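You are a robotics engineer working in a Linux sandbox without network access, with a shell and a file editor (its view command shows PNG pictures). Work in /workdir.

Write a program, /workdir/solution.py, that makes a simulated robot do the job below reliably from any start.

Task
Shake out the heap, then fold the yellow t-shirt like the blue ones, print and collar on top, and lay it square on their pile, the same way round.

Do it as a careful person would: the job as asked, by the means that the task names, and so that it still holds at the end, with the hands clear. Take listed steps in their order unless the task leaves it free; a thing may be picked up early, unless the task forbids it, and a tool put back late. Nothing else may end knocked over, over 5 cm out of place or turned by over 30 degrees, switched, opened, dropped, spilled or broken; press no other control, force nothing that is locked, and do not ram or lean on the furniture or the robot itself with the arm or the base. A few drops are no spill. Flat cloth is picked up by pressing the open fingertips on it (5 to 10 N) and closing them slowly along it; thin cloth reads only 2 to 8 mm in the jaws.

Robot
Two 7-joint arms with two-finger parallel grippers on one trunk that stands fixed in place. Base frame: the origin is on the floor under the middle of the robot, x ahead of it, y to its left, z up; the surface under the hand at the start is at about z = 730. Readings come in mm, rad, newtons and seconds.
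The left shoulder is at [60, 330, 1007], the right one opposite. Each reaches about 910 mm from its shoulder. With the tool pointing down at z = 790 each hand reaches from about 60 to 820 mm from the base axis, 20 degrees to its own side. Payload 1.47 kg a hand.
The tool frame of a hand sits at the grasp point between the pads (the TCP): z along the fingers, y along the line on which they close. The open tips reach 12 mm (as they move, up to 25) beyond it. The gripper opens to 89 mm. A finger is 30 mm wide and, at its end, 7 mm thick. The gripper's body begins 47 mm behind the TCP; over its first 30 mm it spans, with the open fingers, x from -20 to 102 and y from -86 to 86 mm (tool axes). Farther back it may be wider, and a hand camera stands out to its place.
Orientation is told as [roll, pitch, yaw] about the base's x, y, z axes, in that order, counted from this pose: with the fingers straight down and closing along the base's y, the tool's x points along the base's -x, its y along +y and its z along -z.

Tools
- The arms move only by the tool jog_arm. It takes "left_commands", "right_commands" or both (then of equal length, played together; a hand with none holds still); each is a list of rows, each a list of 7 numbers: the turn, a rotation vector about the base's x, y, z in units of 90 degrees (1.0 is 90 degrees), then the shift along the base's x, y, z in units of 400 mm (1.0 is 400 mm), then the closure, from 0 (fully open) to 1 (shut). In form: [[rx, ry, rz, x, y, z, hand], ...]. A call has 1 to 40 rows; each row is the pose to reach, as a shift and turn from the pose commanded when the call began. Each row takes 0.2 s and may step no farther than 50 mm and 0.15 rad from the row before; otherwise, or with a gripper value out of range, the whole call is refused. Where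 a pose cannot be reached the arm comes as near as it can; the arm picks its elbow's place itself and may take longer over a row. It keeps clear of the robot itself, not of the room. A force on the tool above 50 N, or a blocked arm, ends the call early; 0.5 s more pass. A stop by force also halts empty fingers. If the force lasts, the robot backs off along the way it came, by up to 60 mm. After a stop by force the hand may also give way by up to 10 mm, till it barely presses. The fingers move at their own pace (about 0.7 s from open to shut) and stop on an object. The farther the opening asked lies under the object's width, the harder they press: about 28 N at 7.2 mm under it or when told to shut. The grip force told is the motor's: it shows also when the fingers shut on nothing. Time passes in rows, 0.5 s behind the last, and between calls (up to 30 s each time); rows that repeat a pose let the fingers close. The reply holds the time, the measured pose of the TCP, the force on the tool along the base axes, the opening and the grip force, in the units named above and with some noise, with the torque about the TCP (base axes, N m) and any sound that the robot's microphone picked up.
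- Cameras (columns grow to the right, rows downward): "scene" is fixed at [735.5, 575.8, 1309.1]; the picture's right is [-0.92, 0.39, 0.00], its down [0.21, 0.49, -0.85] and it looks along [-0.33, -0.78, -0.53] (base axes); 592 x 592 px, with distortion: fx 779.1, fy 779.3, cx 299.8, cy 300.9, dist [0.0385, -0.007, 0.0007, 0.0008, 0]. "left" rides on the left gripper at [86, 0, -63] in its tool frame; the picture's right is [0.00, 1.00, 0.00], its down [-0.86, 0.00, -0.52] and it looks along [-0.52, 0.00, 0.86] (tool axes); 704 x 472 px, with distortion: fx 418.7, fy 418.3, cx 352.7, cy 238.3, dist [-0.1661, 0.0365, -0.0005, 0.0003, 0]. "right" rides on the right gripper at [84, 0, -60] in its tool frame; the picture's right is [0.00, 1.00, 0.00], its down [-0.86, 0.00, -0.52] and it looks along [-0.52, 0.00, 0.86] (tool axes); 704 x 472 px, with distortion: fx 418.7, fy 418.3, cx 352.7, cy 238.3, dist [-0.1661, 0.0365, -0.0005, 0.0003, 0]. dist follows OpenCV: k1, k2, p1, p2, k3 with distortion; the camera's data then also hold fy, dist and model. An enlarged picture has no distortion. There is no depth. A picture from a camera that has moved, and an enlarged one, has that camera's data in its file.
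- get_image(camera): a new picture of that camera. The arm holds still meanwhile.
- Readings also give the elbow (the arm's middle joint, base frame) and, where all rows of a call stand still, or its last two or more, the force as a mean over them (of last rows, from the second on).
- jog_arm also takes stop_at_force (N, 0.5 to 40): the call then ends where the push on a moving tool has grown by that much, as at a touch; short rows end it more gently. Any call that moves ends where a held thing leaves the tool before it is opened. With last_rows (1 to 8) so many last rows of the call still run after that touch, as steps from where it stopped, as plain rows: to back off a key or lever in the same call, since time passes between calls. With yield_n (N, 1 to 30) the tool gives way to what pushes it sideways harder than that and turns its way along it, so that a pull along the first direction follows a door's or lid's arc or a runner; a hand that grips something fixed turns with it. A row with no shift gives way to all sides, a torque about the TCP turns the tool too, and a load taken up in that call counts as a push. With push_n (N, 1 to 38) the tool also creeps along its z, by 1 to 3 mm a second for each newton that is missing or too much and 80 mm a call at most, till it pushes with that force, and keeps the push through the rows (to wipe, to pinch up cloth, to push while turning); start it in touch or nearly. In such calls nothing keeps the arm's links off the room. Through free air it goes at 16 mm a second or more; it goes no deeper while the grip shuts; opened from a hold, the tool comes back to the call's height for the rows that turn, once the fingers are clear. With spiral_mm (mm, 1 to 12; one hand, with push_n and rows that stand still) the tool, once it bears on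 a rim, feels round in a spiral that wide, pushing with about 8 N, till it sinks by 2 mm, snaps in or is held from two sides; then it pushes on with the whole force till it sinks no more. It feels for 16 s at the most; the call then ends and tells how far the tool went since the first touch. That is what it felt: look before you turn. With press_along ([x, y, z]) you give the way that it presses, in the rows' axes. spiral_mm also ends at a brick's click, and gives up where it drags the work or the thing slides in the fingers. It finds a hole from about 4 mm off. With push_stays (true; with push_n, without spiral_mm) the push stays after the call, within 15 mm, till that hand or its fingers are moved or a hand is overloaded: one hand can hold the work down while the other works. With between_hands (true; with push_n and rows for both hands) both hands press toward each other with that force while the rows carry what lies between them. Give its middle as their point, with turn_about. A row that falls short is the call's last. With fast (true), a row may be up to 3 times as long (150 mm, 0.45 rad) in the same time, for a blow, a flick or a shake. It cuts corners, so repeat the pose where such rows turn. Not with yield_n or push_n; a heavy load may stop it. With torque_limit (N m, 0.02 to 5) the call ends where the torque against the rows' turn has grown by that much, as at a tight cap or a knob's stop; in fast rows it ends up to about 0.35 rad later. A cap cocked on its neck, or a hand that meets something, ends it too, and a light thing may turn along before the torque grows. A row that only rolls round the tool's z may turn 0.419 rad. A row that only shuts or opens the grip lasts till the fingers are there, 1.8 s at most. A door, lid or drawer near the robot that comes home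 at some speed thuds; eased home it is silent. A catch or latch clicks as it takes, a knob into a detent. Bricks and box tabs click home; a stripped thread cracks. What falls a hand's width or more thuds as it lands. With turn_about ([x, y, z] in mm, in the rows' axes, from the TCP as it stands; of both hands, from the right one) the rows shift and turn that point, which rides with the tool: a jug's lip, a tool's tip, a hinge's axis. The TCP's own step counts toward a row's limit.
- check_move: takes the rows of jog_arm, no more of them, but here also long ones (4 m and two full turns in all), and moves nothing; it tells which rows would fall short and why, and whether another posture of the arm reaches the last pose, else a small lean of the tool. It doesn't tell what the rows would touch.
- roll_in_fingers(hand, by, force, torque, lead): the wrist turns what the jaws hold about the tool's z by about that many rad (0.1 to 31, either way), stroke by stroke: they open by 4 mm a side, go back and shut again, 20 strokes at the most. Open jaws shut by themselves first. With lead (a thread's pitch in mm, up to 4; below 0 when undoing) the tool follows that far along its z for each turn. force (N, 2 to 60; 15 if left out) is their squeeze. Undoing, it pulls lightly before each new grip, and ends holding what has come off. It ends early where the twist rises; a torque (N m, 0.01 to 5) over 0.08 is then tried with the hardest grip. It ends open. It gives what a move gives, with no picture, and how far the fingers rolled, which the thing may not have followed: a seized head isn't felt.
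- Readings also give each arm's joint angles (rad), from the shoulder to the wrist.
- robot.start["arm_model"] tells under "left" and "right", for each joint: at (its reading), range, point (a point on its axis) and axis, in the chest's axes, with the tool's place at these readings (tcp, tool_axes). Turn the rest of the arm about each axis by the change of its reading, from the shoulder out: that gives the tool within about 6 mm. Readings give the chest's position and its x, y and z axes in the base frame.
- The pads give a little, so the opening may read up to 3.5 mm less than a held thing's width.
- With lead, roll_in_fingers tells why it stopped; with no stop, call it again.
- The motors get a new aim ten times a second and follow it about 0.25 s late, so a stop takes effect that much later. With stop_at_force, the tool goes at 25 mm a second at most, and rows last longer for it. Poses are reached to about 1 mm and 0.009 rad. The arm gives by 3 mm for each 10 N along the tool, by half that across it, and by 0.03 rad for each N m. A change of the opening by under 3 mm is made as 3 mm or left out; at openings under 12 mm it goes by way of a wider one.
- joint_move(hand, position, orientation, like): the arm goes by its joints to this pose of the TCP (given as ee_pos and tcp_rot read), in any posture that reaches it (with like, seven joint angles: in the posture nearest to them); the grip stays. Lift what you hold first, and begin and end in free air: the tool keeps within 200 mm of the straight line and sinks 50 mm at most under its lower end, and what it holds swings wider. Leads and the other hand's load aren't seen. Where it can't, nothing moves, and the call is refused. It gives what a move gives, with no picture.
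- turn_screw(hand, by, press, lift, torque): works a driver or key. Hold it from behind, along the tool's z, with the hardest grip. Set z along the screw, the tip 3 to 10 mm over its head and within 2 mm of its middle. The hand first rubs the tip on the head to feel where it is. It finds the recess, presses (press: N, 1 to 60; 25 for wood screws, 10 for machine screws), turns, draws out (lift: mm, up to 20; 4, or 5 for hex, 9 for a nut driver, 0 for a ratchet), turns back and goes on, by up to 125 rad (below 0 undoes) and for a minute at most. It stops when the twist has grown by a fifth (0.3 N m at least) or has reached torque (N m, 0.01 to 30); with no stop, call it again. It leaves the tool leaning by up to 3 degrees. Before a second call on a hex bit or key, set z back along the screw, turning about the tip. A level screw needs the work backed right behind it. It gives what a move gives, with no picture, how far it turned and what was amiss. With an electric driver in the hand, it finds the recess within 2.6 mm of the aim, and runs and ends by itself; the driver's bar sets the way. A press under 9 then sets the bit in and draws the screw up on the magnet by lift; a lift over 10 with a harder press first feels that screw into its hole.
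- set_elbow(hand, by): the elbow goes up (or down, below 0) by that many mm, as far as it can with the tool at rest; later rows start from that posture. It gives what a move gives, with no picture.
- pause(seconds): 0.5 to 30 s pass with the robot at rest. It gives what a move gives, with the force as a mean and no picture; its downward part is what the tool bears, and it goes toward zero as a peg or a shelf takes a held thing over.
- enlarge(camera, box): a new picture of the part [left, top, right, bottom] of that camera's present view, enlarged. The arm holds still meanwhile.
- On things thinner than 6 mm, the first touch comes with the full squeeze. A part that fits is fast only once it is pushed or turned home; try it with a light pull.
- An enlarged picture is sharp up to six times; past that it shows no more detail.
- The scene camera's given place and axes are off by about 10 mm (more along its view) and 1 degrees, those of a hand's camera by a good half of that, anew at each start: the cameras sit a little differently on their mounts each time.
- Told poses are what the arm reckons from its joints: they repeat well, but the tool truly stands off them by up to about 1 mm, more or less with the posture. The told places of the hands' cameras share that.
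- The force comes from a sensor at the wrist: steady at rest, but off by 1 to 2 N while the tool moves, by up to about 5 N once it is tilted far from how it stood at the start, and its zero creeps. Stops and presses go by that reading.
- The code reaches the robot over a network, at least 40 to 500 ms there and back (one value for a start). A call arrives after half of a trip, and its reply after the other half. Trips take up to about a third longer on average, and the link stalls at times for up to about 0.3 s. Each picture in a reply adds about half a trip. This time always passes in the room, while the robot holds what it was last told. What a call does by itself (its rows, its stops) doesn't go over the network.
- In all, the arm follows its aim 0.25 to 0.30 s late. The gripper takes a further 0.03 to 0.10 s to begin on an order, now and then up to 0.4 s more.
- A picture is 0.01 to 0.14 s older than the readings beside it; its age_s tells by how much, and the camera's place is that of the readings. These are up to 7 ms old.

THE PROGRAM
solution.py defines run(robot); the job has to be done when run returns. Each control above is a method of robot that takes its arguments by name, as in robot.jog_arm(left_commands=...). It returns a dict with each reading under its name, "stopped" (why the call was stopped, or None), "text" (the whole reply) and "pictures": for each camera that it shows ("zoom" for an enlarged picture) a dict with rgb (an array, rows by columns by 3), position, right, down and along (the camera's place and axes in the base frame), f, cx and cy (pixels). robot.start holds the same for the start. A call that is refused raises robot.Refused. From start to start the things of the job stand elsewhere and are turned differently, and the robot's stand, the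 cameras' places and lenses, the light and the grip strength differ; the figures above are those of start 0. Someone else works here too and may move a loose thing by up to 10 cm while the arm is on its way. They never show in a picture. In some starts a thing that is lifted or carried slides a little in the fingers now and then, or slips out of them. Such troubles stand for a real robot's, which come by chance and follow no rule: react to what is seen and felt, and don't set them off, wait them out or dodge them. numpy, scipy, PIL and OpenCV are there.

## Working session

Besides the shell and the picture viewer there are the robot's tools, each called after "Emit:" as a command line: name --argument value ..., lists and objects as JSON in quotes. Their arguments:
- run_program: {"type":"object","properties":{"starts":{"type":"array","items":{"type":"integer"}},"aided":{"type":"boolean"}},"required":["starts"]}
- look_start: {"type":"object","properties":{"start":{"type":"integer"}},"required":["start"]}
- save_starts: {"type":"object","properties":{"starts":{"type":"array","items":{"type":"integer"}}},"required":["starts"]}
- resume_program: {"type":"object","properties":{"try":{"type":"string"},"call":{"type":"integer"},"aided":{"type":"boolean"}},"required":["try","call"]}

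Start 0 reads:
time_s: 0.0
left_ee_pos: [408.2, 218.0, 1030.0]
left_tcp_rot: [0.0, 0.0, 0.0]
left_force: [0.0, 0.0, 0.0]
left_moment: [0.0, 0.0, 0.0]
left_gripper_width: 88.8
left_finger_force: 0.0
left_joint angles: [0.656, -0.401, -0.29, 2.236, -0.117, 1.295, -2.721]
left_elbow: [15.3, 384.1, 1296.0]
right_ee_pos: [433.9, -160.9, 1003.1]
right_tcp_rot: [0.0, 0.0, 0.0]
right_force: [0.0, 0.0, 0.0]
right_moment: [0.0, 0.0, 0.0]
right_gripper_width: 88.8
right_finger_force: 0.0
right_joint angles: [1.45, -0.379, -0.901, 2.159, -0.311, 1.239, -2.452]
right_elbow: [92.0, -412.0, 1290.8]
chest position: [0.0, -0.1, 1007.1]
chest axes: [[1.0, 0.0004, 0.0], [-0.0004, 1.0, 0.0], [0.0, 0.0, 1.0]]
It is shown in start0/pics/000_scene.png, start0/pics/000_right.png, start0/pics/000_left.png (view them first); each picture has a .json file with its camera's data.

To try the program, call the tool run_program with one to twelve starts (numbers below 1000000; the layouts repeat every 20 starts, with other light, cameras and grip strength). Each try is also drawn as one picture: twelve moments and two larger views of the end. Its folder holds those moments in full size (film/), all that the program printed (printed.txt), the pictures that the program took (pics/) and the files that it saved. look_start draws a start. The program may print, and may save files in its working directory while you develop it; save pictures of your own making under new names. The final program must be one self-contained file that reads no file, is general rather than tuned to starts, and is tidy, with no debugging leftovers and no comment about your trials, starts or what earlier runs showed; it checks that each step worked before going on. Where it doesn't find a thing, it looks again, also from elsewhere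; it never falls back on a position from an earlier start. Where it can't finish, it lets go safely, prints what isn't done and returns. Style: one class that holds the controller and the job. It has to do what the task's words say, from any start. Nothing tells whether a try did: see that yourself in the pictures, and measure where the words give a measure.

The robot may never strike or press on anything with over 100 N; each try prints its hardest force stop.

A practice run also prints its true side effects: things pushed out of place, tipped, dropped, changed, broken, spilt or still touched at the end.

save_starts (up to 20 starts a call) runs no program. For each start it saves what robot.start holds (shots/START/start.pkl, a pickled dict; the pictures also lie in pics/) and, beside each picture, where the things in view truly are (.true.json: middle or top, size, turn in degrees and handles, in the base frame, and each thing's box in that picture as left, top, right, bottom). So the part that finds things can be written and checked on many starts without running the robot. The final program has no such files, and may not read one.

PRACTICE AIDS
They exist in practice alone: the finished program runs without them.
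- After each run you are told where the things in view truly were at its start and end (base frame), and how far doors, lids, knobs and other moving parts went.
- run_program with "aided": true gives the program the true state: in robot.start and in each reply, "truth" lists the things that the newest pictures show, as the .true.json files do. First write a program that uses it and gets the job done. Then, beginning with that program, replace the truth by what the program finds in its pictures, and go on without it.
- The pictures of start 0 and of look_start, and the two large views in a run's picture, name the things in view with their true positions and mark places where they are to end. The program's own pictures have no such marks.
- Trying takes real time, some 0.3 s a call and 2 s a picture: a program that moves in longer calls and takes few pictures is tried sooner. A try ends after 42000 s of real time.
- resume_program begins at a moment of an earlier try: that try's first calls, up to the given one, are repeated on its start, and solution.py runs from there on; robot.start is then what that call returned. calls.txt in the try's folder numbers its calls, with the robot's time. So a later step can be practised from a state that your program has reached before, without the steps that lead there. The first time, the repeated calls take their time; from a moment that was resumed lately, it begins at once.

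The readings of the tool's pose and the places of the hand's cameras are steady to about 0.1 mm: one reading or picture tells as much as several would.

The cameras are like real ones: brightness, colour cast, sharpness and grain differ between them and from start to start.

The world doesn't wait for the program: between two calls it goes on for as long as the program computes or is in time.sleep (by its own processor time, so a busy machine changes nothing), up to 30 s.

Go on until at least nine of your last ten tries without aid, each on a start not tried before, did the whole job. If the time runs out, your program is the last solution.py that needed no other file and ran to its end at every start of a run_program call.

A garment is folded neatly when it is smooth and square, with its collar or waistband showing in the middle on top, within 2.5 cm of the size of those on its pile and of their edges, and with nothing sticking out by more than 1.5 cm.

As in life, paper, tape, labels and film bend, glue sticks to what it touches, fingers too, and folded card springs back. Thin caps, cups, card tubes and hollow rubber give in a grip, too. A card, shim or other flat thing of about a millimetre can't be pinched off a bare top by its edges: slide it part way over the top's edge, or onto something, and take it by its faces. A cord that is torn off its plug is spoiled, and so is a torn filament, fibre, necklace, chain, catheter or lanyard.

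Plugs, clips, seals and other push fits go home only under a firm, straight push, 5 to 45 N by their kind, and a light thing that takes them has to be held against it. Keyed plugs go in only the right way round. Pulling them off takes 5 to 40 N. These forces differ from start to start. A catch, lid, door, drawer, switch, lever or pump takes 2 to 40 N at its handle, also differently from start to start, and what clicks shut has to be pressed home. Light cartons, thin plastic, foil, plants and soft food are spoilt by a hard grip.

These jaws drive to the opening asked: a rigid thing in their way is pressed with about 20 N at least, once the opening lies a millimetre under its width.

```bash
cd /workdir; ls -laR . | head -50; cat start0/pics/*.json; nproc; free -g; python3 -c "import cv2, scipy, numpy, PIL; print(cv2.__version__, scipy.__version__, numpy.__version__, PIL.__version__)"; python3 --version
```

```text
.:
total 16
drwxr-xr-x  4 agent agent 4096 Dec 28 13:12 .
drwxr-xr-x 22 root  root  4096 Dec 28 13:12 ..
drwxr-xr-x  2 agent agent 4096 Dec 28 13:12 pics
drwxr-xr-x  3 agent agent 4096 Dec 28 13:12 start0

./pics:
total 8
drwxr-xr-x 2 agent agent 4096 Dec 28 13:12 .
drwxr-xr-x 4 agent agent 4096 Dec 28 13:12 ..

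./start0:
total 12
drwxr-xr-x 3 agent agent 4096 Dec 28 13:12 .
drwxr-xr-x 4 agent agent 4096 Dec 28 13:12 ..
drwxr-xr-x 2 agent agent 4096 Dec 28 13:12 pics

./start0/pics:
total 1376
drwxr-xr-x 2 agent agent   4096 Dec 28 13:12 .
drwxr-xr-x 3 agent agent   4096 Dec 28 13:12 ..
-rw-r--r-- 1 agent agent    272 Jan  1  1970 000_left.json
-rw-r--r-- 1 agent agent 514642 Jan  1  1970 000_left.png
-rw-r--r-- 1 agent agent    274 Jan  1  1970 000_right.json
-rw-r--r-- 1 agent agent 403044 Jan  1  1970 000_right.png
-rw-r--r-- 1 agent agent    272 Jan  1  1970 000_scene.json
-rw-r--r-- 1 agent agent 466452 Jan  1  1970 000_scene.png
{"position": [322.1, 218.0, 1094.0], "right": [-0.0006, 1.0, 0.0002], "down": [0.8558, 0.0003, 0.5174], "along": [0.5174, 0.0005, -0.8558], "f": 418.7, "cx": 352.7, "cy": 238.3, "fy": 418.3, "dist": [-0.1661, 0.0365, -0.0005, 0.0003, 0], "model": "radial", "age_s": 0.039}{"position": [348.5, -162.2, 1063.8], "right": [-0.0001, 1.0, 0.0009], "down": [0.8556, -0.0004, 0.5177], "along": [0.5177, 0.0007, -0.8556], "f": 418.7, "cx": 352.7, "cy": 238.3, "fy": 418.3, "dist": [-0.1661, 0.0365, -0.0005, 0.0003, 0], "model": "radial", "age_s": 0.032}{"position": [735.5, 575.8, 1309.1], "right": [-0.9214, 0.3885, 0.0], "down": [0.2071, 0.4913, -0.846], "along": [-0.3287, -0.7796, -0.5331], "f": 779.1, "cx": 299.8, "cy": 300.9, "fy": 779.3, "dist": [0.0385, -0.007, 0.0007, 0.0008, 0], "model": "radial", "age_s": 0.108}2
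               total        used        free      shared  buff/cache   available
Mem:               3           0           3           0           0           3
Swap:              0           0           0
4.12.0 1.16.1 2.3.5 12.3.0
Python 3.13.15
```

View /workdir/start0/pics/000_scene.png

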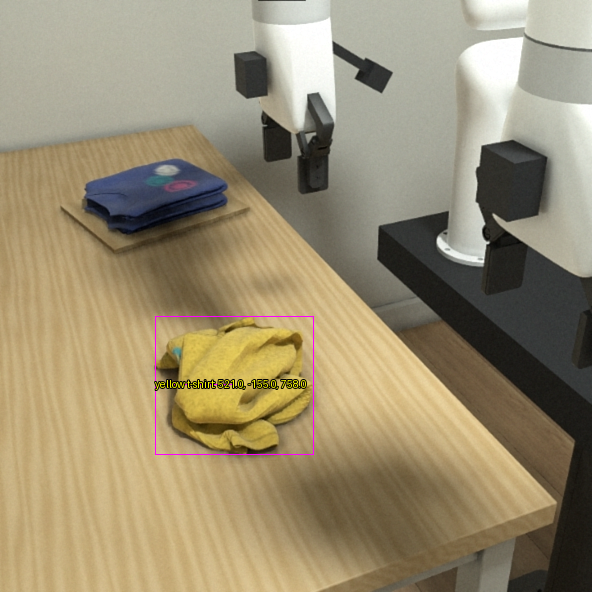

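View /workdir/start0/pics/000_right.png

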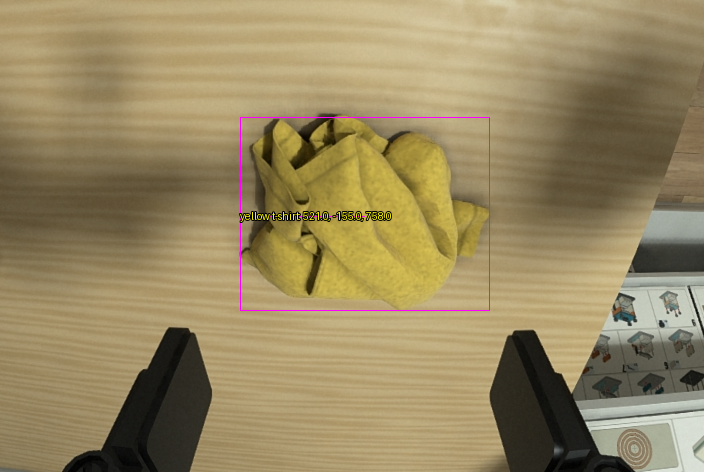

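View /workdir/start0/pics/000_left.png

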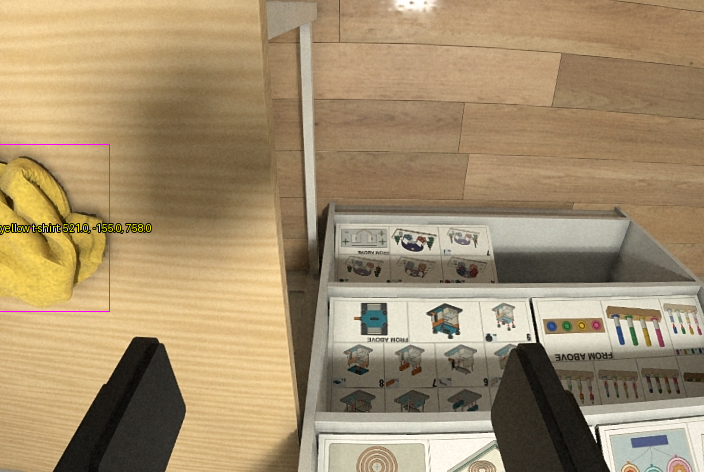

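Emit:
save_starts --starts '[0,1,2,3,4,5,6,7,8,9,10,11,12,13,14,15,16,17,18,19]'

```text
shots/0: start.pkl, pics/000_scene.true.json, pics/000_right.true.json, pics/000_left.true.json
shots/1: start.pkl, pics/000_scene.true.json, pics/000_right.true.json, pics/000_left.true.json
shots/2: start.pkl, pics/000_scene.true.json, pics/000_right.true.json, pics/000_left.true.json
shots/3: start.pkl, pics/000_scene.true.json, pics/000_right.true.json, pics/000_left.true.json
shots/4: start.pkl, pics/000_scene.true.json, pics/000_right.true.json, pics/000_left.true.json
shots/5: start.pkl, pics/000_scene.true.json, pics/000_right.true.json, pics/000_left.true.json
shots/6: start.pkl, pics/000_scene.true.json, pics/000_right.true.json, pics/000_left.true.json
shots/7: start.pkl, pics/000_scene.true.json, pics/000_right.true.json, pics/000_left.true.json
shots/8: start.pkl, pics/000_scene.true.json, pics/000_right.true.json, pics/000_left.true.json
shots/9: start.pkl, pics/000_scene.true.json, pics/000_right.true.json, pics/000_left.true.json
shots/10: start.pkl, pics/000_scene.true.json, pics/000_right.true.json, pics/000_left.true.json
shots/11: start.pkl, pics/000_scene.true.json, pics/000_right.true.json, pics/000_left.true.json
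shots/12: start.pkl, pics/000_scene.true.json, pics/000_right.true.json, pics/000_left.true.json
shots/13: start.pkl, pics/000_scene.true.json, pics/000_right.true.json, pics/000_left.true.json
shots/14: start.pkl, pics/000_scene.true.json, pics/000_right.true.json, pics/000_left.true.json
shots/15: start.pkl, pics/000_scene.true.json, pics/000_right.true.json, pics/000_left.true.json
shots/16: start.pkl, pics/000_scene.true.json, pics/000_right.true.json, pics/000_left.true.json
shots/17: start.pkl, pics/000_scene.true.json, pics/000_right.true.json, pics/000_left.true.json
shots/18: start.pkl, pics/000_scene.true.json, pics/000_right.true.json, pics/000_left.true.json
shots/19: start.pkl, pics/000_scene.true.json, pics/000_right.true.json, pics/000_left.true.json
```

```bash
cd /workdir; ls shots/0 shots/0/pics; for i in $(seq 0 19); do echo $i; cat shots/$i/pics/000_scene.true.json; echo; done; python3 -c "
import pickle
d=pickle.load(open('shots/0/start.pkl','rb'))
for k,v in d.items():
    if k=='pictures':
        for c,p in v.items(): print(c,{a:(b if a!='rgb' else b.shape) for a,b in p.items()})
    else: print(k,v)
"; pip list 2>/dev/null; which gcc g++ cc clang
```

```text
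shots/0:
pics
start.pkl

shots/0/pics:
000_left.json
000_left.png
000_left.true.json
000_right.json
000_right.png
000_right.true.json
000_scene.json
000_scene.png
000_scene.true.json
0
{"time_s": 0.0, "things": [{"name": "yellow t-shirt", "centre": [521.0, -155.0, 758.0], "corners": [[431.0, -221.0, 741.0], [568.0, -272.0, 737.0], [596.0, -89.0, 768.0], [514.0, -35.0, 742.0]], "top_z": 803.0, "own_corners": [[490.0, -97.0, 732.0], [448.0, -178.0, 732.0], [449.0, -219.0, 731.0], [549.0, -66.0, 731.0]], "lies_open": 0.21, "neck": [575.0, -241.0, 732.0], "box": [155, 316, 313, 454]}]}
1
{"time_s": 0.0, "things": [{"name": "yellow t-shirt", "centre": [538.0, -153.0, 757.0], "corners": [[424.0, -124.0, 738.0], [507.0, -271.0, 737.0], [619.0, -206.0, 774.0], [626.0, -48.0, 733.0]], "top_z": 806.0, "own_corners": [[542.0, -144.0, 731.0], [496.0, -181.0, 731.0], [465.0, -205.0, 732.0], [610.0, -97.0, 731.0]], "lies_open": 0.25, "neck": [431.0, -160.0, 733.0], "box": [90, 342, 277, 503]}]}
2
{"time_s": 0.0, "things": [{"name": "yellow t-shirt", "centre": [515.0, -162.0, 758.0], "corners": [[411.0, -101.0, 742.0], [518.0, -274.0, 741.0], [637.0, -189.0, 737.0], [502.0, -64.0, 768.0]], "top_z": 803.0, "own_corners": [[449.0, -156.0, 732.0], [493.0, -236.0, 732.0], [527.0, -258.0, 731.0], [457.0, -89.0, 731.0]], "lies_open": 0.2, "neck": [616.0, -166.0, 732.0], "box": [109, 289, 301, 424]}]}
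3
{"time_s": 0.0, "things": [{"name": "yellow t-shirt", "centre": [516.0, -151.0, 757.0], "corners": [[424.0, -49.0, 733.0], [471.0, -259.0, 738.0], [628.0, -197.0, 737.0], [579.0, -78.0, 774.0]], "top_z": 806.0, "own_corners": [[506.0, -145.0, 731.0], [537.0, -195.0, 731.0], [557.0, -230.0, 732.0], [469.0, -71.0, 731.0]], "lies_open": 0.24, "neck": [507.0, -258.0, 733.0], "box": [55, 286, 275, 429]}]}
4
{"time_s": 0.0, "things": [{"name": "yellow t-shirt", "centre": [523.0, -148.0, 757.0], "corners": [[434.0, -224.0, 738.0], [602.0, -241.0, 737.0], [613.0, -112.0, 774.0], [488.0, -15.0, 733.0]], "top_z": 806.0, "own_corners": [[517.0, -139.0, 731.0], [522.0, -197.0, 731.0], [523.0, -238.0, 732.0], [518.0, -56.0, 731.0]], "lies_open": 0.24, "neck": [467.0, -239.0, 733.0], "box": [156, 432, 360, 603]}]}
5
{"time_s": 0.0, "things": [{"name": "yellow t-shirt", "centre": [509.0, -159.0, 757.0], "corners": [[376.0, -126.0, 733.0], [534.0, -273.0, 738.0], [629.0, -134.0, 737.0], [521.0, -62.0, 774.0]], "top_z": 806.0, "own_corners": [[499.0, -159.0, 731.0], [552.0, -183.0, 731.0], [588.0, -201.0, 732.0], [426.0, -119.0, 731.0]], "lies_open": 0.24, "neck": [562.0, -252.0, 733.0], "box": [131, 329, 342, 449]}]}
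6
{"time_s": 0.0, "things": [{"name": "yellow t-shirt", "centre": [528.0, -148.0, 757.0], "corners": [[420.0, -195.0, 738.0], [576.0, -260.0, 737.0], [625.0, -140.0, 774.0], [533.0, -11.0, 733.0]], "top_z": 806.0, "own_corners": [[525.0, -138.0, 731.0], [512.0, -195.0, 731.0], [502.0, -234.0, 732.0], [550.0, -59.0, 731.0]], "lies_open": 0.24, "neck": [447.0, -219.0, 733.0], "box": [11, 426, 277, 604]}, {"name": "die sandwich leaflet", "centre": [959.0, 386.0, 863.0], "size": [420.0, 193.0, 265.0], "yaw": -90.0, "tilt": 0, "foot_top_z": [730.0, 995.0]}]}
7
{"time_s": 0.0, "things": [{"name": "yellow t-shirt", "centre": [515.0, -151.0, 757.0], "corners": [[422.0, -50.0, 733.0], [472.0, -260.0, 738.0], [629.0, -196.0, 737.0], [578.0, -77.0, 774.0]], "top_z": 806.0, "own_corners": [[506.0, -146.0, 731.0], [537.0, -195.0, 731.0], [558.0, -230.0, 732.0], [468.0, -72.0, 731.0]], "lies_open": 0.24, "neck": [508.0, -258.0, 733.0], "box": [69, 325, 280, 446]}]}
8
{"time_s": 0.0, "things": [{"name": "yellow t-shirt", "centre": [516.0, -171.0, 758.0], "corners": [[400.0, -201.0, 742.0], [598.0, -247.0, 741.0], [622.0, -102.0, 737.0], [437.0, -110.0, 768.0]], "top_z": 803.0, "own_corners": [[465.0, -212.0, 732.0], [553.0, -238.0, 732.0], [593.0, -229.0, 731.0], [423.0, -160.0, 731.0]], "lies_open": 0.2, "neck": [590.0, -101.0, 732.0], "box": [149, 296, 325, 421]}]}
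9
{"time_s": 0.0, "things": [{"name": "yellow t-shirt", "centre": [515.0, -178.0, 757.0], "corners": [[425.0, -143.0, 774.0], [450.0, -299.0, 733.0], [632.0, -184.0, 738.0], [521.0, -57.0, 737.0]], "top_z": 806.0, "own_corners": [[513.0, -189.0, 731.0], [550.0, -143.0, 731.0], [576.0, -113.0, 732.0], [456.0, -249.0, 731.0]], "lies_open": 0.24, "neck": [619.0, -151.0, 733.0], "box": [146, 251, 287, 404]}]}
10
{"time_s": 0.0, "things": [{"name": "yellow t-shirt", "centre": [542.0, -161.0, 757.0], "corners": [[458.0, -250.0, 737.0], [588.0, -246.0, 774.0], [669.0, -111.0, 733.0], [456.0, -81.0, 738.0]], "top_z": 806.0, "own_corners": [[550.0, -154.0, 731.0], [492.0, -165.0, 731.0], [453.0, -171.0, 732.0], [632.0, -146.0, 731.0]], "lies_open": 0.24, "neck": [445.0, -115.0, 733.0], "box": [165, 452, 411, 603]}]}
11
{"time_s": 0.0, "things": [{"name": "yellow t-shirt", "centre": [509.0, -159.0, 757.0], "corners": [[374.0, -134.0, 733.0], [540.0, -273.0, 738.0], [627.0, -128.0, 737.0], [515.0, -63.0, 774.0]], "top_z": 806.0, "own_corners": [[498.0, -161.0, 731.0], [553.0, -182.0, 731.0], [590.0, -198.0, 732.0], [424.0, -124.0, 731.0]], "lies_open": 0.24, "neck": [567.0, -250.0, 733.0], "box": [72, 303, 273, 431]}]}
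12
{"time_s": 0.0, "things": [{"name": "yellow t-shirt", "centre": [533.0, -172.0, 758.0], "corners": [[441.0, -86.0, 737.0], [493.0, -264.0, 768.0], [590.0, -278.0, 742.0], [587.0, -74.0, 741.0]], "top_z": 803.0, "own_corners": [[585.0, -212.0, 732.0], [589.0, -120.0, 732.0], [571.0, -84.0, 731.0], [545.0, -265.0, 731.0]], "lies_open": 0.2, "neck": [447.0, -117.0, 732.0], "box": [30, 329, 228, 466]}]}
13
{"time_s": 0.0, "things": [{"name": "yellow t-shirt", "centre": [533.0, -150.0, 757.0], "corners": [[416.0, -164.0, 738.0], [547.0, -271.0, 737.0], [627.0, -178.0, 767.0], [576.0, -20.0, 733.0]], "top_z": 806.0, "own_corners": [[533.0, -139.0, 731.0], [504.0, -190.0, 731.0], [484.0, -225.0, 732.0], [579.0, -70.0, 731.0]], "lies_open": 0.25, "neck": [435.0, -195.0, 733.0], "box": [81, 264, 243, 426]}]}
14
{"time_s": 0.0, "things": [{"name": "yellow t-shirt", "centre": [532.0, -181.0, 757.0], "corners": [[430.0, -114.0, 737.0], [456.0, -241.0, 774.0], [603.0, -298.0, 733.0], [595.0, -82.0, 738.0]], "top_z": 806.0, "own_corners": [[540.0, -188.0, 731.0], [519.0, -133.0, 731.0], [506.0, -95.0, 732.0], [563.0, -267.0, 731.0]], "lies_open": 0.24, "neck": [560.0, -77.0, 733.0], "box": [169, 448, 342, 603]}]}
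15
{"time_s": 0.0, "things": [{"name": "yellow t-shirt", "centre": [518.0, -173.0, 758.0], "corners": [[425.0, -139.0, 768.0], [416.0, -236.0, 742.0], [619.0, -222.0, 741.0], [599.0, -77.0, 737.0]], "top_z": 803.0, "own_corners": [[482.0, -228.0, 732.0], [573.0, -227.0, 732.0], [608.0, -206.0, 731.0], [426.0, -190.0, 731.0]], "lies_open": 0.2, "neck": [569.0, -85.0, 732.0], "box": [59, 457, 308, 603]}]}
16
{"time_s": 0.0, "things": [{"name": "yellow t-shirt", "centre": [531.0, -174.0, 758.0], "corners": [[461.0, -69.0, 737.0], [472.0, -254.0, 768.0], [562.0, -289.0, 742.0], [606.0, -91.0, 741.0]], "top_z": 803.0, "own_corners": [[573.0, -224.0, 732.0], [598.0, -136.0, 732.0], [588.0, -96.0, 731.0], [521.0, -267.0, 731.0]], "lies_open": 0.21, "neck": [460.0, -100.0, 732.0], "box": [86, 269, 262, 409]}]}
17
{"time_s": 0.0, "things": [{"name": "yellow t-shirt", "centre": [531.0, -156.0, 758.0], "corners": [[426.0, -118.0, 741.0], [461.0, -261.0, 737.0], [628.0, -180.0, 768.0], [626.0, -83.0, 742.0]], "top_z": 803.0, "own_corners": [[561.0, -98.0, 732.0], [470.0, -109.0, 732.0], [438.0, -133.0, 731.0], [620.0, -129.0, 731.0]], "lies_open": 0.2, "neck": [490.0, -249.0, 732.0], "box": [73, 290, 252, 444]}]}
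18
{"time_s": 0.0, "things": [{"name": "yellow t-shirt", "centre": [513.0, -153.0, 757.0], "corners": [[405.0, -68.0, 733.0], [488.0, -267.0, 738.0], [632.0, -179.0, 737.0], [563.0, -69.0, 774.0]], "top_z": 806.0, "own_corners": [[503.0, -149.0, 731.0], [542.0, -193.0, 731.0], [568.0, -224.0, 732.0], [454.0, -83.0, 731.0]], "lies_open": 0.24, "neck": [523.0, -259.0, 733.0], "box": [125, 243, 301, 356]}]}
19
{"time_s": 0.0, "things": [{"name": "yellow t-shirt", "centre": [539.0, -154.0, 757.0], "corners": [[428.0, -117.0, 738.0], [499.0, -270.0, 737.0], [616.0, -214.0, 774.0], [635.0, -57.0, 733.0]], "top_z": 806.0, "own_corners": [[543.0, -145.0, 731.0], [495.0, -178.0, 731.0], [462.0, -200.0, 732.0], [615.0, -104.0, 731.0]], "lies_open": 0.24, "neck": [431.0, -152.0, 733.0], "box": [74, 278, 253, 469]}]}
stopped None
text time_s: 0.0
left_ee_pos: [408.2, 218.0, 1030.0]
left_tcp_rot: [0.0, 0.0, 0.0]
left_force: [0.0, 0.0, 0.0]
left_moment: [0.0, 0.0, 0.0]
left_gripper_width: 88.8
left_finger_force: 0.0
left_joint angles: [0.656, -0.401, -0.29, 2.236, -0.117, 1.295, -2.721]
left_elbow: [15.3, 384.1, 1296.0]
right_ee_pos: [433.9, -160.9, 1003.1]
right_tcp_rot: [0.0, 0.0, 0.0]
right_force: [0.0, 0.0, 0.0]
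right_moment: [0.0, 0.0, 0.0]
right_gripper_width: 88.8
right_finger_force: 0.0
right_joint angles: [1.45, -0.379, -0.901, 2.159, -0.311, 1.239, -2.452]
right_elbow: [92.0, -412.0, 1290.8]
chest position: [0.0, -0.1, 1007.1]
chest axes: [[1.0, 0.0004, 0.0], [-0.0004, 1.0, 0.0], [0.0, 0.0, 1.0]]
time_s 0.0
left_ee_pos [408.2, 218.0, 1030.0]
left_tcp_rot [0.0, 0.0, 0.0]
left_force [0.0, 0.0, 0.0]
left_moment [0.0, 0.0, 0.0]
left_gripper_width 88.8
left_finger_force 0.0
left_joint angles [0.656, -0.401, -0.29, 2.236, -0.117, 1.295, -2.721]
left_elbow [15.3, 384.1, 1296.0]
right_ee_pos [433.9, -160.9, 1003.1]
right_tcp_rot [0.0, 0.0, 0.0]
right_force [0.0, 0.0, 0.0]
right_moment [0.0, 0.0, 0.0]
right_gripper_width 88.8
right_finger_force 0.0
right_joint angles [1.45, -0.379, -0.901, 2.159, -0.311, 1.239, -2.452]
right_elbow [92.0, -412.0, 1290.8]
chest position [0.0, -0.1, 1007.1]
chest axes [[1.0, 0.0004, 0.0], [-0.0004, 1.0, 0.0], [0.0, 0.0, 1.0]]
scene {'position': array([ 735.5,  575.8, 1309.1]), 'right': array([-0.9214,  0.3885,  0.    ]), 'down': array([ 0.2071,  0.4913, -0.846 ]), 'along': array([-0.3287, -0.7796, -0.5331]), 'f': 779.1, 'cx': 299.8, 'cy': 300.9, 'fy': 779.3, 'dist': array([ 0.0385, -0.007 ,  0.0007,  0.0008,  0.    ]), 'model': 'radial', 'age_s': 0.108, 'rgb': (592, 592, 3)}
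right {'position': array([ 348.5, -162.2, 1063.8]), 'right': array([-1.e-04,  1.e+00,  9.e-04]), 'down': array([ 8.556e-01, -4.000e-04,  5.177e-01]), 'along': array([ 5.177e-01,  7.000e-04, -8.556e-01]), 'f': 418.7, 'cx': 352.7, 'cy': 238.3, 'fy': 418.3, 'dist': array([-0.1661,  0.0365, -0.0005,  0.0003,  0.    ]), 'model': 'radial', 'age_s': 0.032, 'rgb': (472, 704, 3)}
left {'position': array([ 322.1,  218. , 1094. ]), 'right': array([-6.e-04,  1.e+00,  2.e-04]), 'down': array([8.558e-01, 3.000e-04, 5.174e-01]), 'along': array([ 5.174e-01,  5.000e-04, -8.558e-01]), 'f': 418.7, 'cx': 352.7, 'cy': 238.3, 'fy': 418.3, 'dist': array([-0.1661,  0.0365, -0.0005,  0.0003,  0.    ]), 'model': 'radial', 'age_s': 0.039, 'rgb': (472, 704, 3)}
arm_model {'left': {'at': [0.65607, -0.40177, -0.29007, 2.23559, -0.11659, 1.29434, -2.72132], 'range': [[-3.05433, 3.05433], [-2.02458, 2.05949], [-3.05433, 3.05433], [-0.05236, 3.15905], [-3.05433, 3.05433], [-1.65806, 3.10669], [-3.05433, 3.05433]], 'point': [[60.0, 330.0, 0.0], [60.0, 330.0, 0.0], [-30.8, 399.9, 269.7], [15.1, 383.5, 289.3], [338.8, 248.8, 269.9], [338.8, 248.8, 269.9], [408.2, 217.9, 172.9]], 'axis': [[0.0, 0.0, -1.0], [0.6101, 0.7923, 0.0], [0.3098, -0.2385, -0.9204], [0.376, 0.9198, -0.1118], [-0.8784, 0.3923, 0.2729], [0.4078, 0.9131, 0.0], [-0.0001, 0.0, 1.0]], 'slides': [False, False, False, False, False, False, False], 'tcp': [408.2, 217.9, 23.1], 'tool_axes': [[-1.0, -0.0004, -0.0001], [-0.0004, 1.0, 0.0], [0.0001, 0.0, -1.0]]}, 'right': {'at': [1.44985, -0.37839, -0.90111, 2.15897, -0.31067, 1.23953, -2.45306], 'range': [[-3.05433, 3.05433], [-2.02458, 2.05949], [-3.05433, 3.05433], [-0.05236, 3.15905], [-3.05433, 3.05433], [-1.65806, 3.10669], [-3.05433, 3.05433]], 'point': [[60.0, -330.0, 0.0], [60.0, -330.0,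 0.0], [46.9, -437.5, 272.3], [91.4, -412.4, 284.3], [375.1, -209.6, 242.9], [375.1, -209.6, 242.9], [433.8, -161.2, 145.9]], 'axis': [[0.0, 0.0, 1.0], [-0.9927, 0.1207, 0.0], [-0.0446, -0.3668, 0.9292], [-0.5283, 0.7981, 0.2897], [0.7302, 0.6012, -0.3247], [-0.6355, 0.7721, 0.0005], [0.0001, 0.0008, -1.0]], 'slides': [False, False, False, False, False, False, False], 'tcp': [433.8, -161.1, -3.9], 'tool_axes': [[-1.0, -0.0001, -0.0001], [-0.0001, 1.0, 0.0008], [0.0001, 0.0008, -1.0]]}}which: no gcc in (/usr/local/sbin:/usr/local/bin:/usr/sbin:/usr/bin:/sbin:/bin)
which: no g++ in (/usr/local/sbin:/usr/local/bin:/usr/sbin:/usr/bin:/sbin:/bin)
which: no cc in (/usr/local/sbin:/usr/local/bin:/usr/sbin:/usr/bin:/sbin:/bin)
which: no clang in (/usr/local/sbin:/usr/local/bin:/usr/sbin:/usr/bin:/sbin:/bin)
```

```bash
cd /workdir; mkdir -p v; python3 -c "
import pickle, numpy as np, cv2
ims=[]
for i in range(20):
    d=pickle.load(open(f'shots/{i}/start.pkl','rb'))
    im=d['pictures']['scene']['rgb'][:,:,::-1].copy()
    print(i,im.shape,d['pictures']['scene']['position'],d['pictures']['scene']['along'],d['pictures']['scene']['f'], d['left_ee_pos'],d['right_ee_pos'],d['pictures']['left']['rgb'].shape,d['pictures']['left']['f'])
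    im=cv2.resize(im,(400,400),interpolation=cv2.INTER_AREA)
    cv2.putText(im,str(i),(5,25),0,1,(0,0,255),2)
    ims.append(im)
cv2.imwrite('v/all_scene.png',np.vstack([np.hstack(ims[r*5:r*5+5]) for r in range(4)]))
"
```

```text
0 (592, 592, 3) [ 735.5  575.8 1309.1] [-0.3287 -0.7796 -0.5331] 779.1 [408.2, 218.0, 1030.0] [433.9, -160.9, 1003.1] (472, 704, 3) 418.7
1 (592, 592, 3) [ 874.7  493.6 1285.7] [-0.5467 -0.6707 -0.5013] 791.0 [361.0, 151.1, 1082.0] [434.1, -160.4, 1069.8] (472, 704, 3) 418.7
2 (592, 592, 3) [ 786.4  396.5 1515.2] [-0.4175 -0.5291 -0.7387] 791.0 [442.3, 239.9, 996.5] [419.4, -195.0, 1083.4] (472, 704, 3) 418.7
3 (592, 592, 3) [ 880.4  358.5 1440.2] [-0.5529 -0.4513 -0.7005] 791.0 [415.4, 204.1, 1023.7] [412.8, -209.2, 1043.9] (472, 704, 3) 418.7
4 (592, 592, 3) [ 647.3 -384.7 1491.9] [-0.211   0.5813 -0.7858] 696.7 [417.8, 199.0, 1082.7] [371.3, -124.1, 1092.5] (472, 704, 3) 418.7
5 (592, 592, 3) [ 781.9  564.3 1299.5] [-0.3886 -0.7774 -0.4945] 791.0 [423.3, 186.5, 1085.3] [433.0, -163.1, 1067.3] (472, 704, 3) 418.7
6 (592, 592, 3) [ 965.3 -390.7 1304. ] [-0.6109  0.5559 -0.5636] 773.9 [585.0, 273.3, 996.6] [435.1, -158.4, 1026.6] (472, 704, 3) 418.7
7 (592, 592, 3) [ 931.8  514.1 1313.3] [-0.6011 -0.627  -0.4955] 791.0 [428.0, 247.7, 1024.8] [426.6, -179.4, 1081.0] (472, 704, 3) 418.7
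8 (592, 592, 3) [ 821.1  559.7 1301.4] [-0.4178 -0.7442 -0.5211] 791.0 [463.9, 220.2, 999.6] [444.6, -127.8, 1017.2] (472, 704, 3) 418.7
9 (592, 592, 3) [ 938.8   93.7 1489.2] [-0.5502 -0.1652 -0.8185] 628.5 [560.6, 215.0, 988.0] [599.5, -264.9, 991.1] (472, 704, 3) 418.7
10 (592, 592, 3) [ 681.7 -481.7 1442.9] [-0.2375  0.6653 -0.7078] 721.0 [416.7, 201.9, 1069.3] [415.1, -204.8, 1049.3] (472, 704, 3) 418.7
11 (592, 592, 3) [ 787.5  416.4 1460.3] [-0.4413 -0.5566 -0.7039] 731.3 [352.3, 170.8, 1095.6] [414.4, -205.6, 1058.0] (472, 704, 3) 418.7
12 (592, 592, 3) [ 933.7  170.9 1477.1] [-0.6242 -0.172  -0.7621] 730.0 [418.6, 197.6, 1081.1] [370.8, -124.9, 1091.6] (472, 704, 3) 418.7
13 (592, 592, 3) [ 848.9  480.4 1369.8] [-0.4978 -0.6022 -0.6242] 738.5 [349.4, 176.8, 1097.6] [441.4, -138.8, 1006.0] (472, 704, 3) 418.7
14 (592, 592, 3) [ 665.6 -418.4 1485.2] [-0.1727  0.6156 -0.7689] 661.6 [402.2, 229.0, 1072.9] [444.1, -130.7, 1042.6] (472, 704, 3) 418.7
15 (592, 592, 3) [ 912.3 -434.2 1353. ] [-0.5421  0.6115 -0.5764] 752.9 [410.6, 213.9, 1089.1] [444.1, -131.8, 1015.2] (472, 704, 3) 418.7
16 (592, 592, 3) [ 841.6  467.4 1417.9] [-0.4858 -0.5758 -0.6577] 750.6 [403.0, 226.6, 1078.3] [431.4, -168.4, 1018.6] (472, 704, 3) 418.7
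17 (592, 592, 3) [ 897.4  386.  1377.6] [-0.5635 -0.5152 -0.6458] 791.0 [430.1, 170.3, 1039.8] [445.0, -128.6, 1052.5] (472, 704, 3) 418.7
18 (592, 592, 3) [ 894.7  311.2 1484.7] [-0.4981 -0.3856 -0.7767] 650.5 [468.1, 256.7, 1008.3] [601.3, -254.4, 999.2] (472, 704, 3) 418.7
19 (592, 592, 3) [ 842.4  298.  1492.6] [-0.4877 -0.391  -0.7806] 791.0 [492.3, 206.2, 990.9] [426.5, -180.5, 1040.9] (472, 704, 3) 418.7
```

View /workdir/v/all_scene.png

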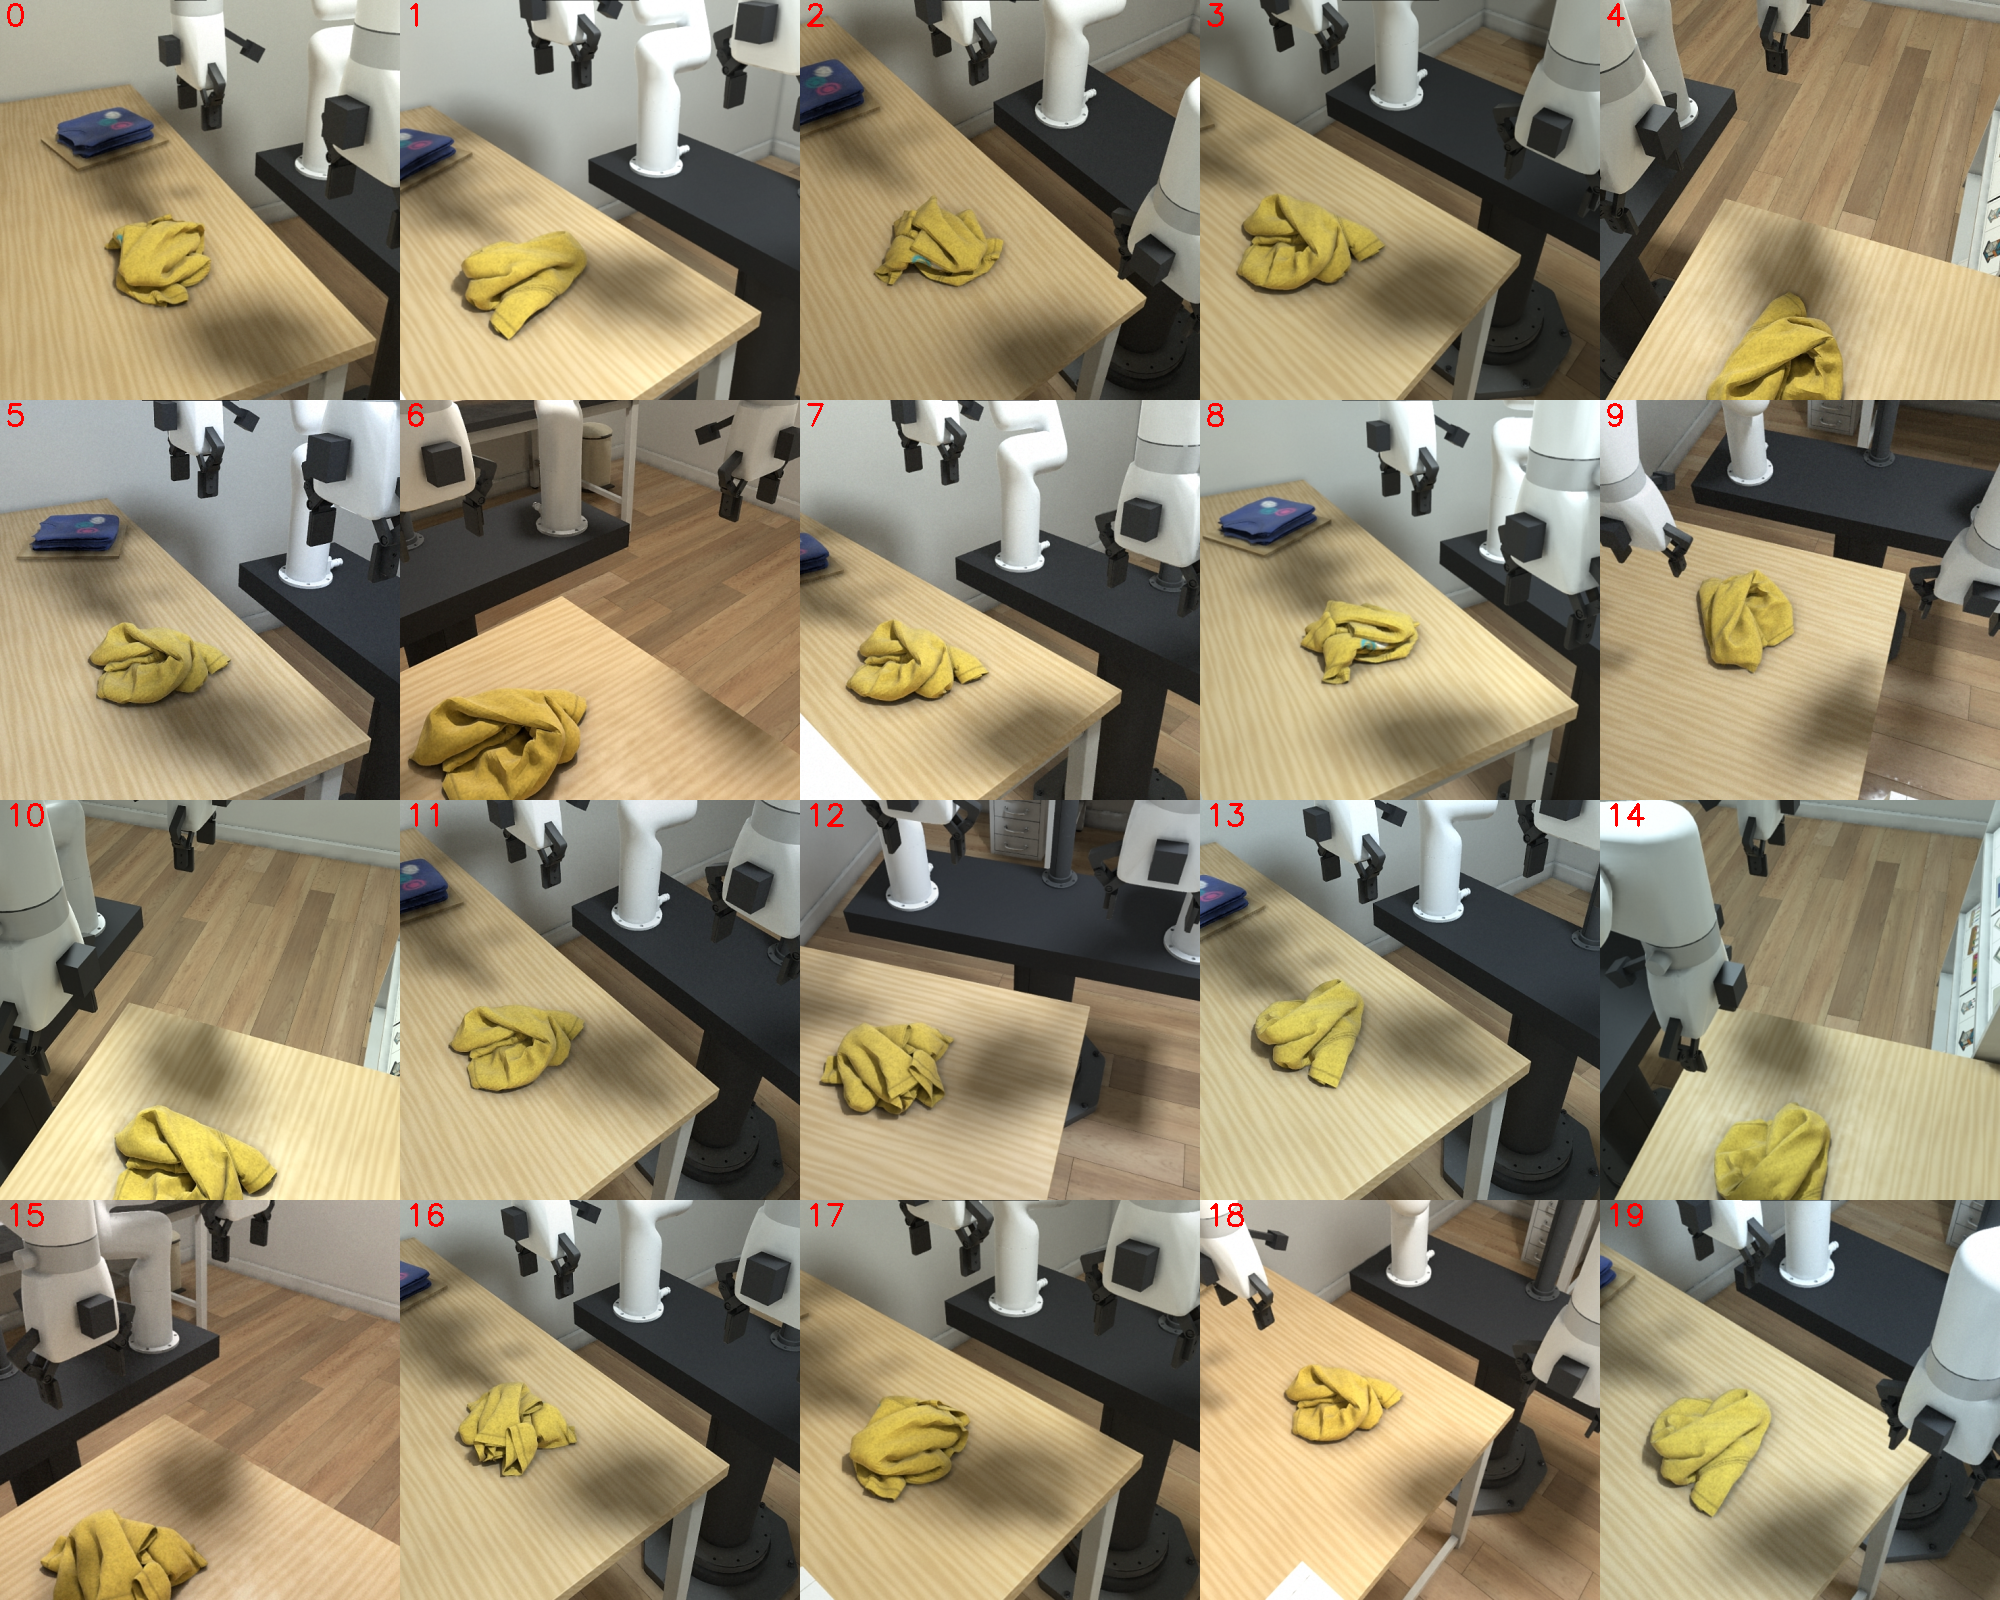

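```bash
cd /workdir; mkdir -p dev; cat > solution.py <<'EOF'
import numpy as np, time, pickle
from scipy.spatial.transform import Rotation as Rot

def run(robot):
    st = robot.start
    last = [st]
    def pose(h):
        r = last[0]
        return np.array(r[h+'_ee_pos']), Rot.from_euler('xyz', r[h+'_tcp_rot'])
    def go(h, p, rot, grip=0.0):
        p0, r0 = pose(h)
        d = np.array(p)-p0
        w = (rot*r0.inv()).as_rotvec()
        n = int(max(1, np.ceil(np.linalg.norm(d)/45), np.ceil(np.linalg.norm(w)/0.14)))
        rows = [list(w*(i+1)/n/(np.pi/2))+list(d*(i+1)/n/400)+[grip] for i in range(n)]
        t=time.time()
        r = robot.jog_arm(**{h+'_commands': rows})
        print('jog', time.time()-t, r['text'], list(r.get('pictures',{}).keys()))
        last[0] = r
    def pic(c):
        t=time.time()
        r = robot.get_image(camera=c)
        print('pic', time.time()-t, r.get('truth'))
        return r
    E = lambda r,p,y: Rot.from_euler('xyz',[r,p,y],degrees=True)
    go('left', [400,250,1150], E(0,0,0))
    go('right', [500,-150,1250], E(0,20,0)); pic('right')
    go('right', [500,-500,1200], E(0,20,0)); pic('right')
    go('right', [450,-750,1000], E(0,30,0)); pic('right')
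    go('right', [450,-750,850], E(0,30,0)); pic('right')
    go('right', [450,-500,850], E(-20,0,-90)); pic('right')
    pic('scene')
EOF
```

```text
(no output)
```

Emit:
run_program --starts '[0]' --aided true

```text
start 0: the program ran to its end; ended at 13 s after 12 calls; force stops 0; side effects: none; picture: runs/002_start0/film.png
truly, at the start (base frame, mm): yellow t-shirt middle [521.0, -155.0, 758.0], its own corners (two of the hem, then the upper outer ends) [[490.0, -97.0, 732.0], [448.0, -178.0, 732.0], [449.0, -219.0, 731.0], [549.0, -66.0, 731.0]], the middle of its top edge [575.0, -241.0, 732.0], 21% lying open
truly, at the end (base frame, mm): yellow t-shirt middle [521.0, -155.0, 758.0], its own corners (two of the hem, then the upper outer ends) [[490.0, -97.0, 732.0], [448.0, -178.0, 732.0], [449.0, -219.0, 731.0], [549.0, -66.0, 731.0]], the middle of its top edge [575.0, -241.0, 732.0], 21% lying open; folded blue t-shirt middle [478.0, -712.0, 772.0], turned -75.0 degrees; folded blue t-shirt middle [488.0, -699.0, 750.0], turned -77.0 degrees; shirt board middle [482.0, -706.0, 735.0], turned -76.0 degrees
0.0], 'yaw': -76.0, 'tilt': 0, 'foot_top_z': [730.0, 740.0]}]
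jog 6.697846174240112 time_s: 12.7
left_ee_pos: [399.7, 250.0, 1150.1]
left_tcp_rot: [0.0, 0.0, 0.0]
left_force: [-0.2, 0.4, 0.0]
left_moment: [-0.05, -0.02, 0.01]
left_gripper_width: 88.8
left_finger_force: 0.0
left_joint angles: [0.642, -0.417, -0.298, 1.899, -0.12, 1.644, -2.782]
left_elbow: [11.1, 386.2, 1295.0]
right_ee_pos: [449.8, -500.6, 848.8]
right_tcp_rot: [-0.354, 0.002, -1.569]
right_force: [-0.2, -0.6, 0.4]
right_moment: [0.08, -0.05, -0.03]
right_gripper_width: 88.8
right_finger_force: 0.0
right_joint angles: [-1.426, 1.702, 1.901, 1.906, -1.395, 2.236, -1.021]
right_elbow: [151.9, -611.9, 985.0]
right joints allow a turn about the tool's z of: [4.189, -1.92]
chest position: [-0.1, -0.2, 1007.1]
chest axes: [[1.0, 0.0, 0.0001], [0.0, 1.0, 0.0001], [-0.0001, -0.0001, 1.0]] []
pic 1.652512788772583 [{'name': 'yellow t-shirt', 'centre': [521.0, -155.0, 758.0], 'corners': [[431.0, -221.0, 741.0], [568.0, -272.0, 737.0], [596.0, -89.0, 768.0], [514.0, -35.0, 742.0]], 'top_z': 803.0, 'own_corners': [[490.0, -97.0, 732.0], [448.0, -178.0, 732.0], [449.0, -219.0, 731.0], [549.0, -66.0, 731.0]], 'lies_open': 0.21, 'neck': [575.0, -241.0, 732.0]}, {'name': 'folded blue t-shirt', 'centre': [478.0, -712.0, 772.0], 'size': [189.0, 229.0, 21.0], 'yaw': -75.0, 'tilt': 0, 'foot_top_z': [761.0, 782.0]}, {'name': 'folded blue t-shirt', 'centre': [488.0, -699.0, 750.0], 'size': [189.0, 229.0, 21.0], 'yaw': -77.0, 'tilt': 0, 'foot_top_z': [738.0, 763.0]}, {'name': 'shirt board', 'centre': [482.0, -706.0, 735.0], 'size': [220.0, 260.0, 10.0], 'yaw': -76.0, 'tilt': 0, 'foot_top_z': [730.0, 740.0]}]
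pic 1.4477627277374268 [{'name': 'yellow t-shirt', 'centre': [521.0, -155.0, 758.0], 'corners': [[431.0, -221.0, 741.0], [568.0, -272.0, 737.0], [596.0, -89.0, 768.0], [514.0, -35.0, 742.0]], 'top_z': 803.0, 'own_corners': [[490.0, -97.0, 732.0], [448.0, -178.0, 732.0], [449.0, -219.0, 731.0], [549.0, -66.0, 731.0]], 'lies_open': 0.21, 'neck': [575.0, -241.0, 732.0]}, {'name': 'folded blue t-shirt', 'centre': [478.0, -712.0, 772.0], 'size': [189.0, 229.0, 21.0], 'yaw': -75.0, 'tilt': 0, 'foot_top_z': [761.0, 782.0]}, {'name': 'folded blue t-shirt', 'centre': [488.0, -699.0, 750.0], 'size': [189.0, 229.0, 21.0], 'yaw': -77.0, 'tilt': 0, 'foot_top_z': [738.0, 763.0]}, {'name': 'shirt board', 'centre': [482.0, -706.0, 735.0], 'size': [220.0, 260.0, 10.0], 'yaw': -76.0, 'tilt': 0, 'foot_top_z': [730.0, 740.0]}]
```

```bash
cd /workdir; ls
```

```text
dev
pics
runs
shots
solution.py
start0
v
```

```bash
cd /workdir; ls -R runs | head -80; cat runs/002_start0/calls.txt; grep -E "^(jog|pic)" runs/002_start0/printed.txt | cut -c1-60; head -30 runs/002_start0/printed.txt
```

```text
runs:
002_start0

runs/002_start0:
calls.txt
film
film.png
pics
printed.txt
solution.py

runs/002_start0/film:
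00_0s.png
01_0s.png
02_6s.png
03_6s.png
04_6s.png
05_13s.png
06_13s.png
07_13s.png
08_13s.png
09_13s.png
10_13s.png
11_13s.png

runs/002_start0/pics:
000_left.json
000_left.png
000_right.json
000_right.png
000_scene.json
000_scene.png
003_right.json
003_right.png
006_right.json
006_right.png
008_right.json
008_right.png
010_right.json
010_right.png
013_right.json
013_right.png
014_scene.json
014_scene.png
1 1.3 s jog_arm
2 3.4 s jog_arm
3 3.6 s get_image
4 6.2 s jog_arm
5 6.3 s get_image
6 8.0 s jog_arm
7 8.2 s get_image
8 9.4 s jog_arm
9 9.5 s get_image
10 12.7 s jog_arm
11 12.8 s get_image
12 13.1 s get_image
jog 2.775413751602173 time_s: 1.3
jog 5.056893348693848 time_s: 3.4
pic 1.5809035301208496 [{'name': 'yellow t-shirt', 'centre':
jog 6.3653364181518555 time_s: 6.2
pic 1.658299207687378 [{'name': 'yellow t-shirt', 'centre': 
jog 4.282084941864014 time_s: 8.0
pic 1.255080223083496 [{'name': 'yellow t-shirt', 'centre': 
jog 2.861677408218384 time_s: 9.4
pic 1.1786000728607178 [{'name': 'yellow t-shirt', 'centre':
jog 6.697846174240112 time_s: 12.7
pic 1.652512788772583 [{'name': 'yellow t-shirt', 'centre': 
pic 1.4477627277374268 [{'name': 'yellow t-shirt', 'centre':
jog 2.775413751602173 time_s: 1.3
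left_ee_pos: [399.8, 250.3, 1150.2]
left_tcp_rot: [-0.002, -0.002, 0.002]
left_force: [0.1, 0.4, -0.2]
left_moment: [-0.05, 0.01, 0.01]
left_gripper_width: 88.8
left_finger_force: 0.1
left_joint angles: [0.642, -0.419, -0.3, 1.899, -0.12, 1.642, -2.782]
left_elbow: [9.9, 386.0, 1294.9]
right_ee_pos: [434.0, -160.9, 1003.1]
right_tcp_rot: [0.0, 0.0, 0.0]
right_force: [0.2, -0.2, 0.5]
right_moment: [0.04, 0.03, 0.0]
right_gripper_width: 88.8
right_finger_force: 0.0
right_joint angles: [1.45, -0.377, -0.901, 2.159, -0.311, 1.239, -2.454]
right_elbow: [92.0, -412.0, 1290.8]
left joints allow a turn about the tool's z of: [0.349, -6.283]
chest position: [0.1, -0.1, 1007.1]
chest axes: [[1.0, 0.0, -0.0001], [0.0, 1.0, 0.0], [0.0001, 0.0, 1.0]] []
jog 5.056893348693848 time_s: 3.4
left_ee_pos: [400.0, 249.9, 1150.1]
left_tcp_rot: [0.0, 0.0, 0.0]
left_force: [-0.1, 0.1, 0.0]
left_moment: [-0.03, 0.0, 0.0]
left_gripper_width: 88.8
left_finger_force: 0.1
left_joint angles: [0.642, -0.417, -0.298, 1.897, -0.12, 1.644, -2.782]
left_elbow: [11.1, 386.2, 1295.0]
right_ee_pos: [489.0, -152.6, 1209.0]
```

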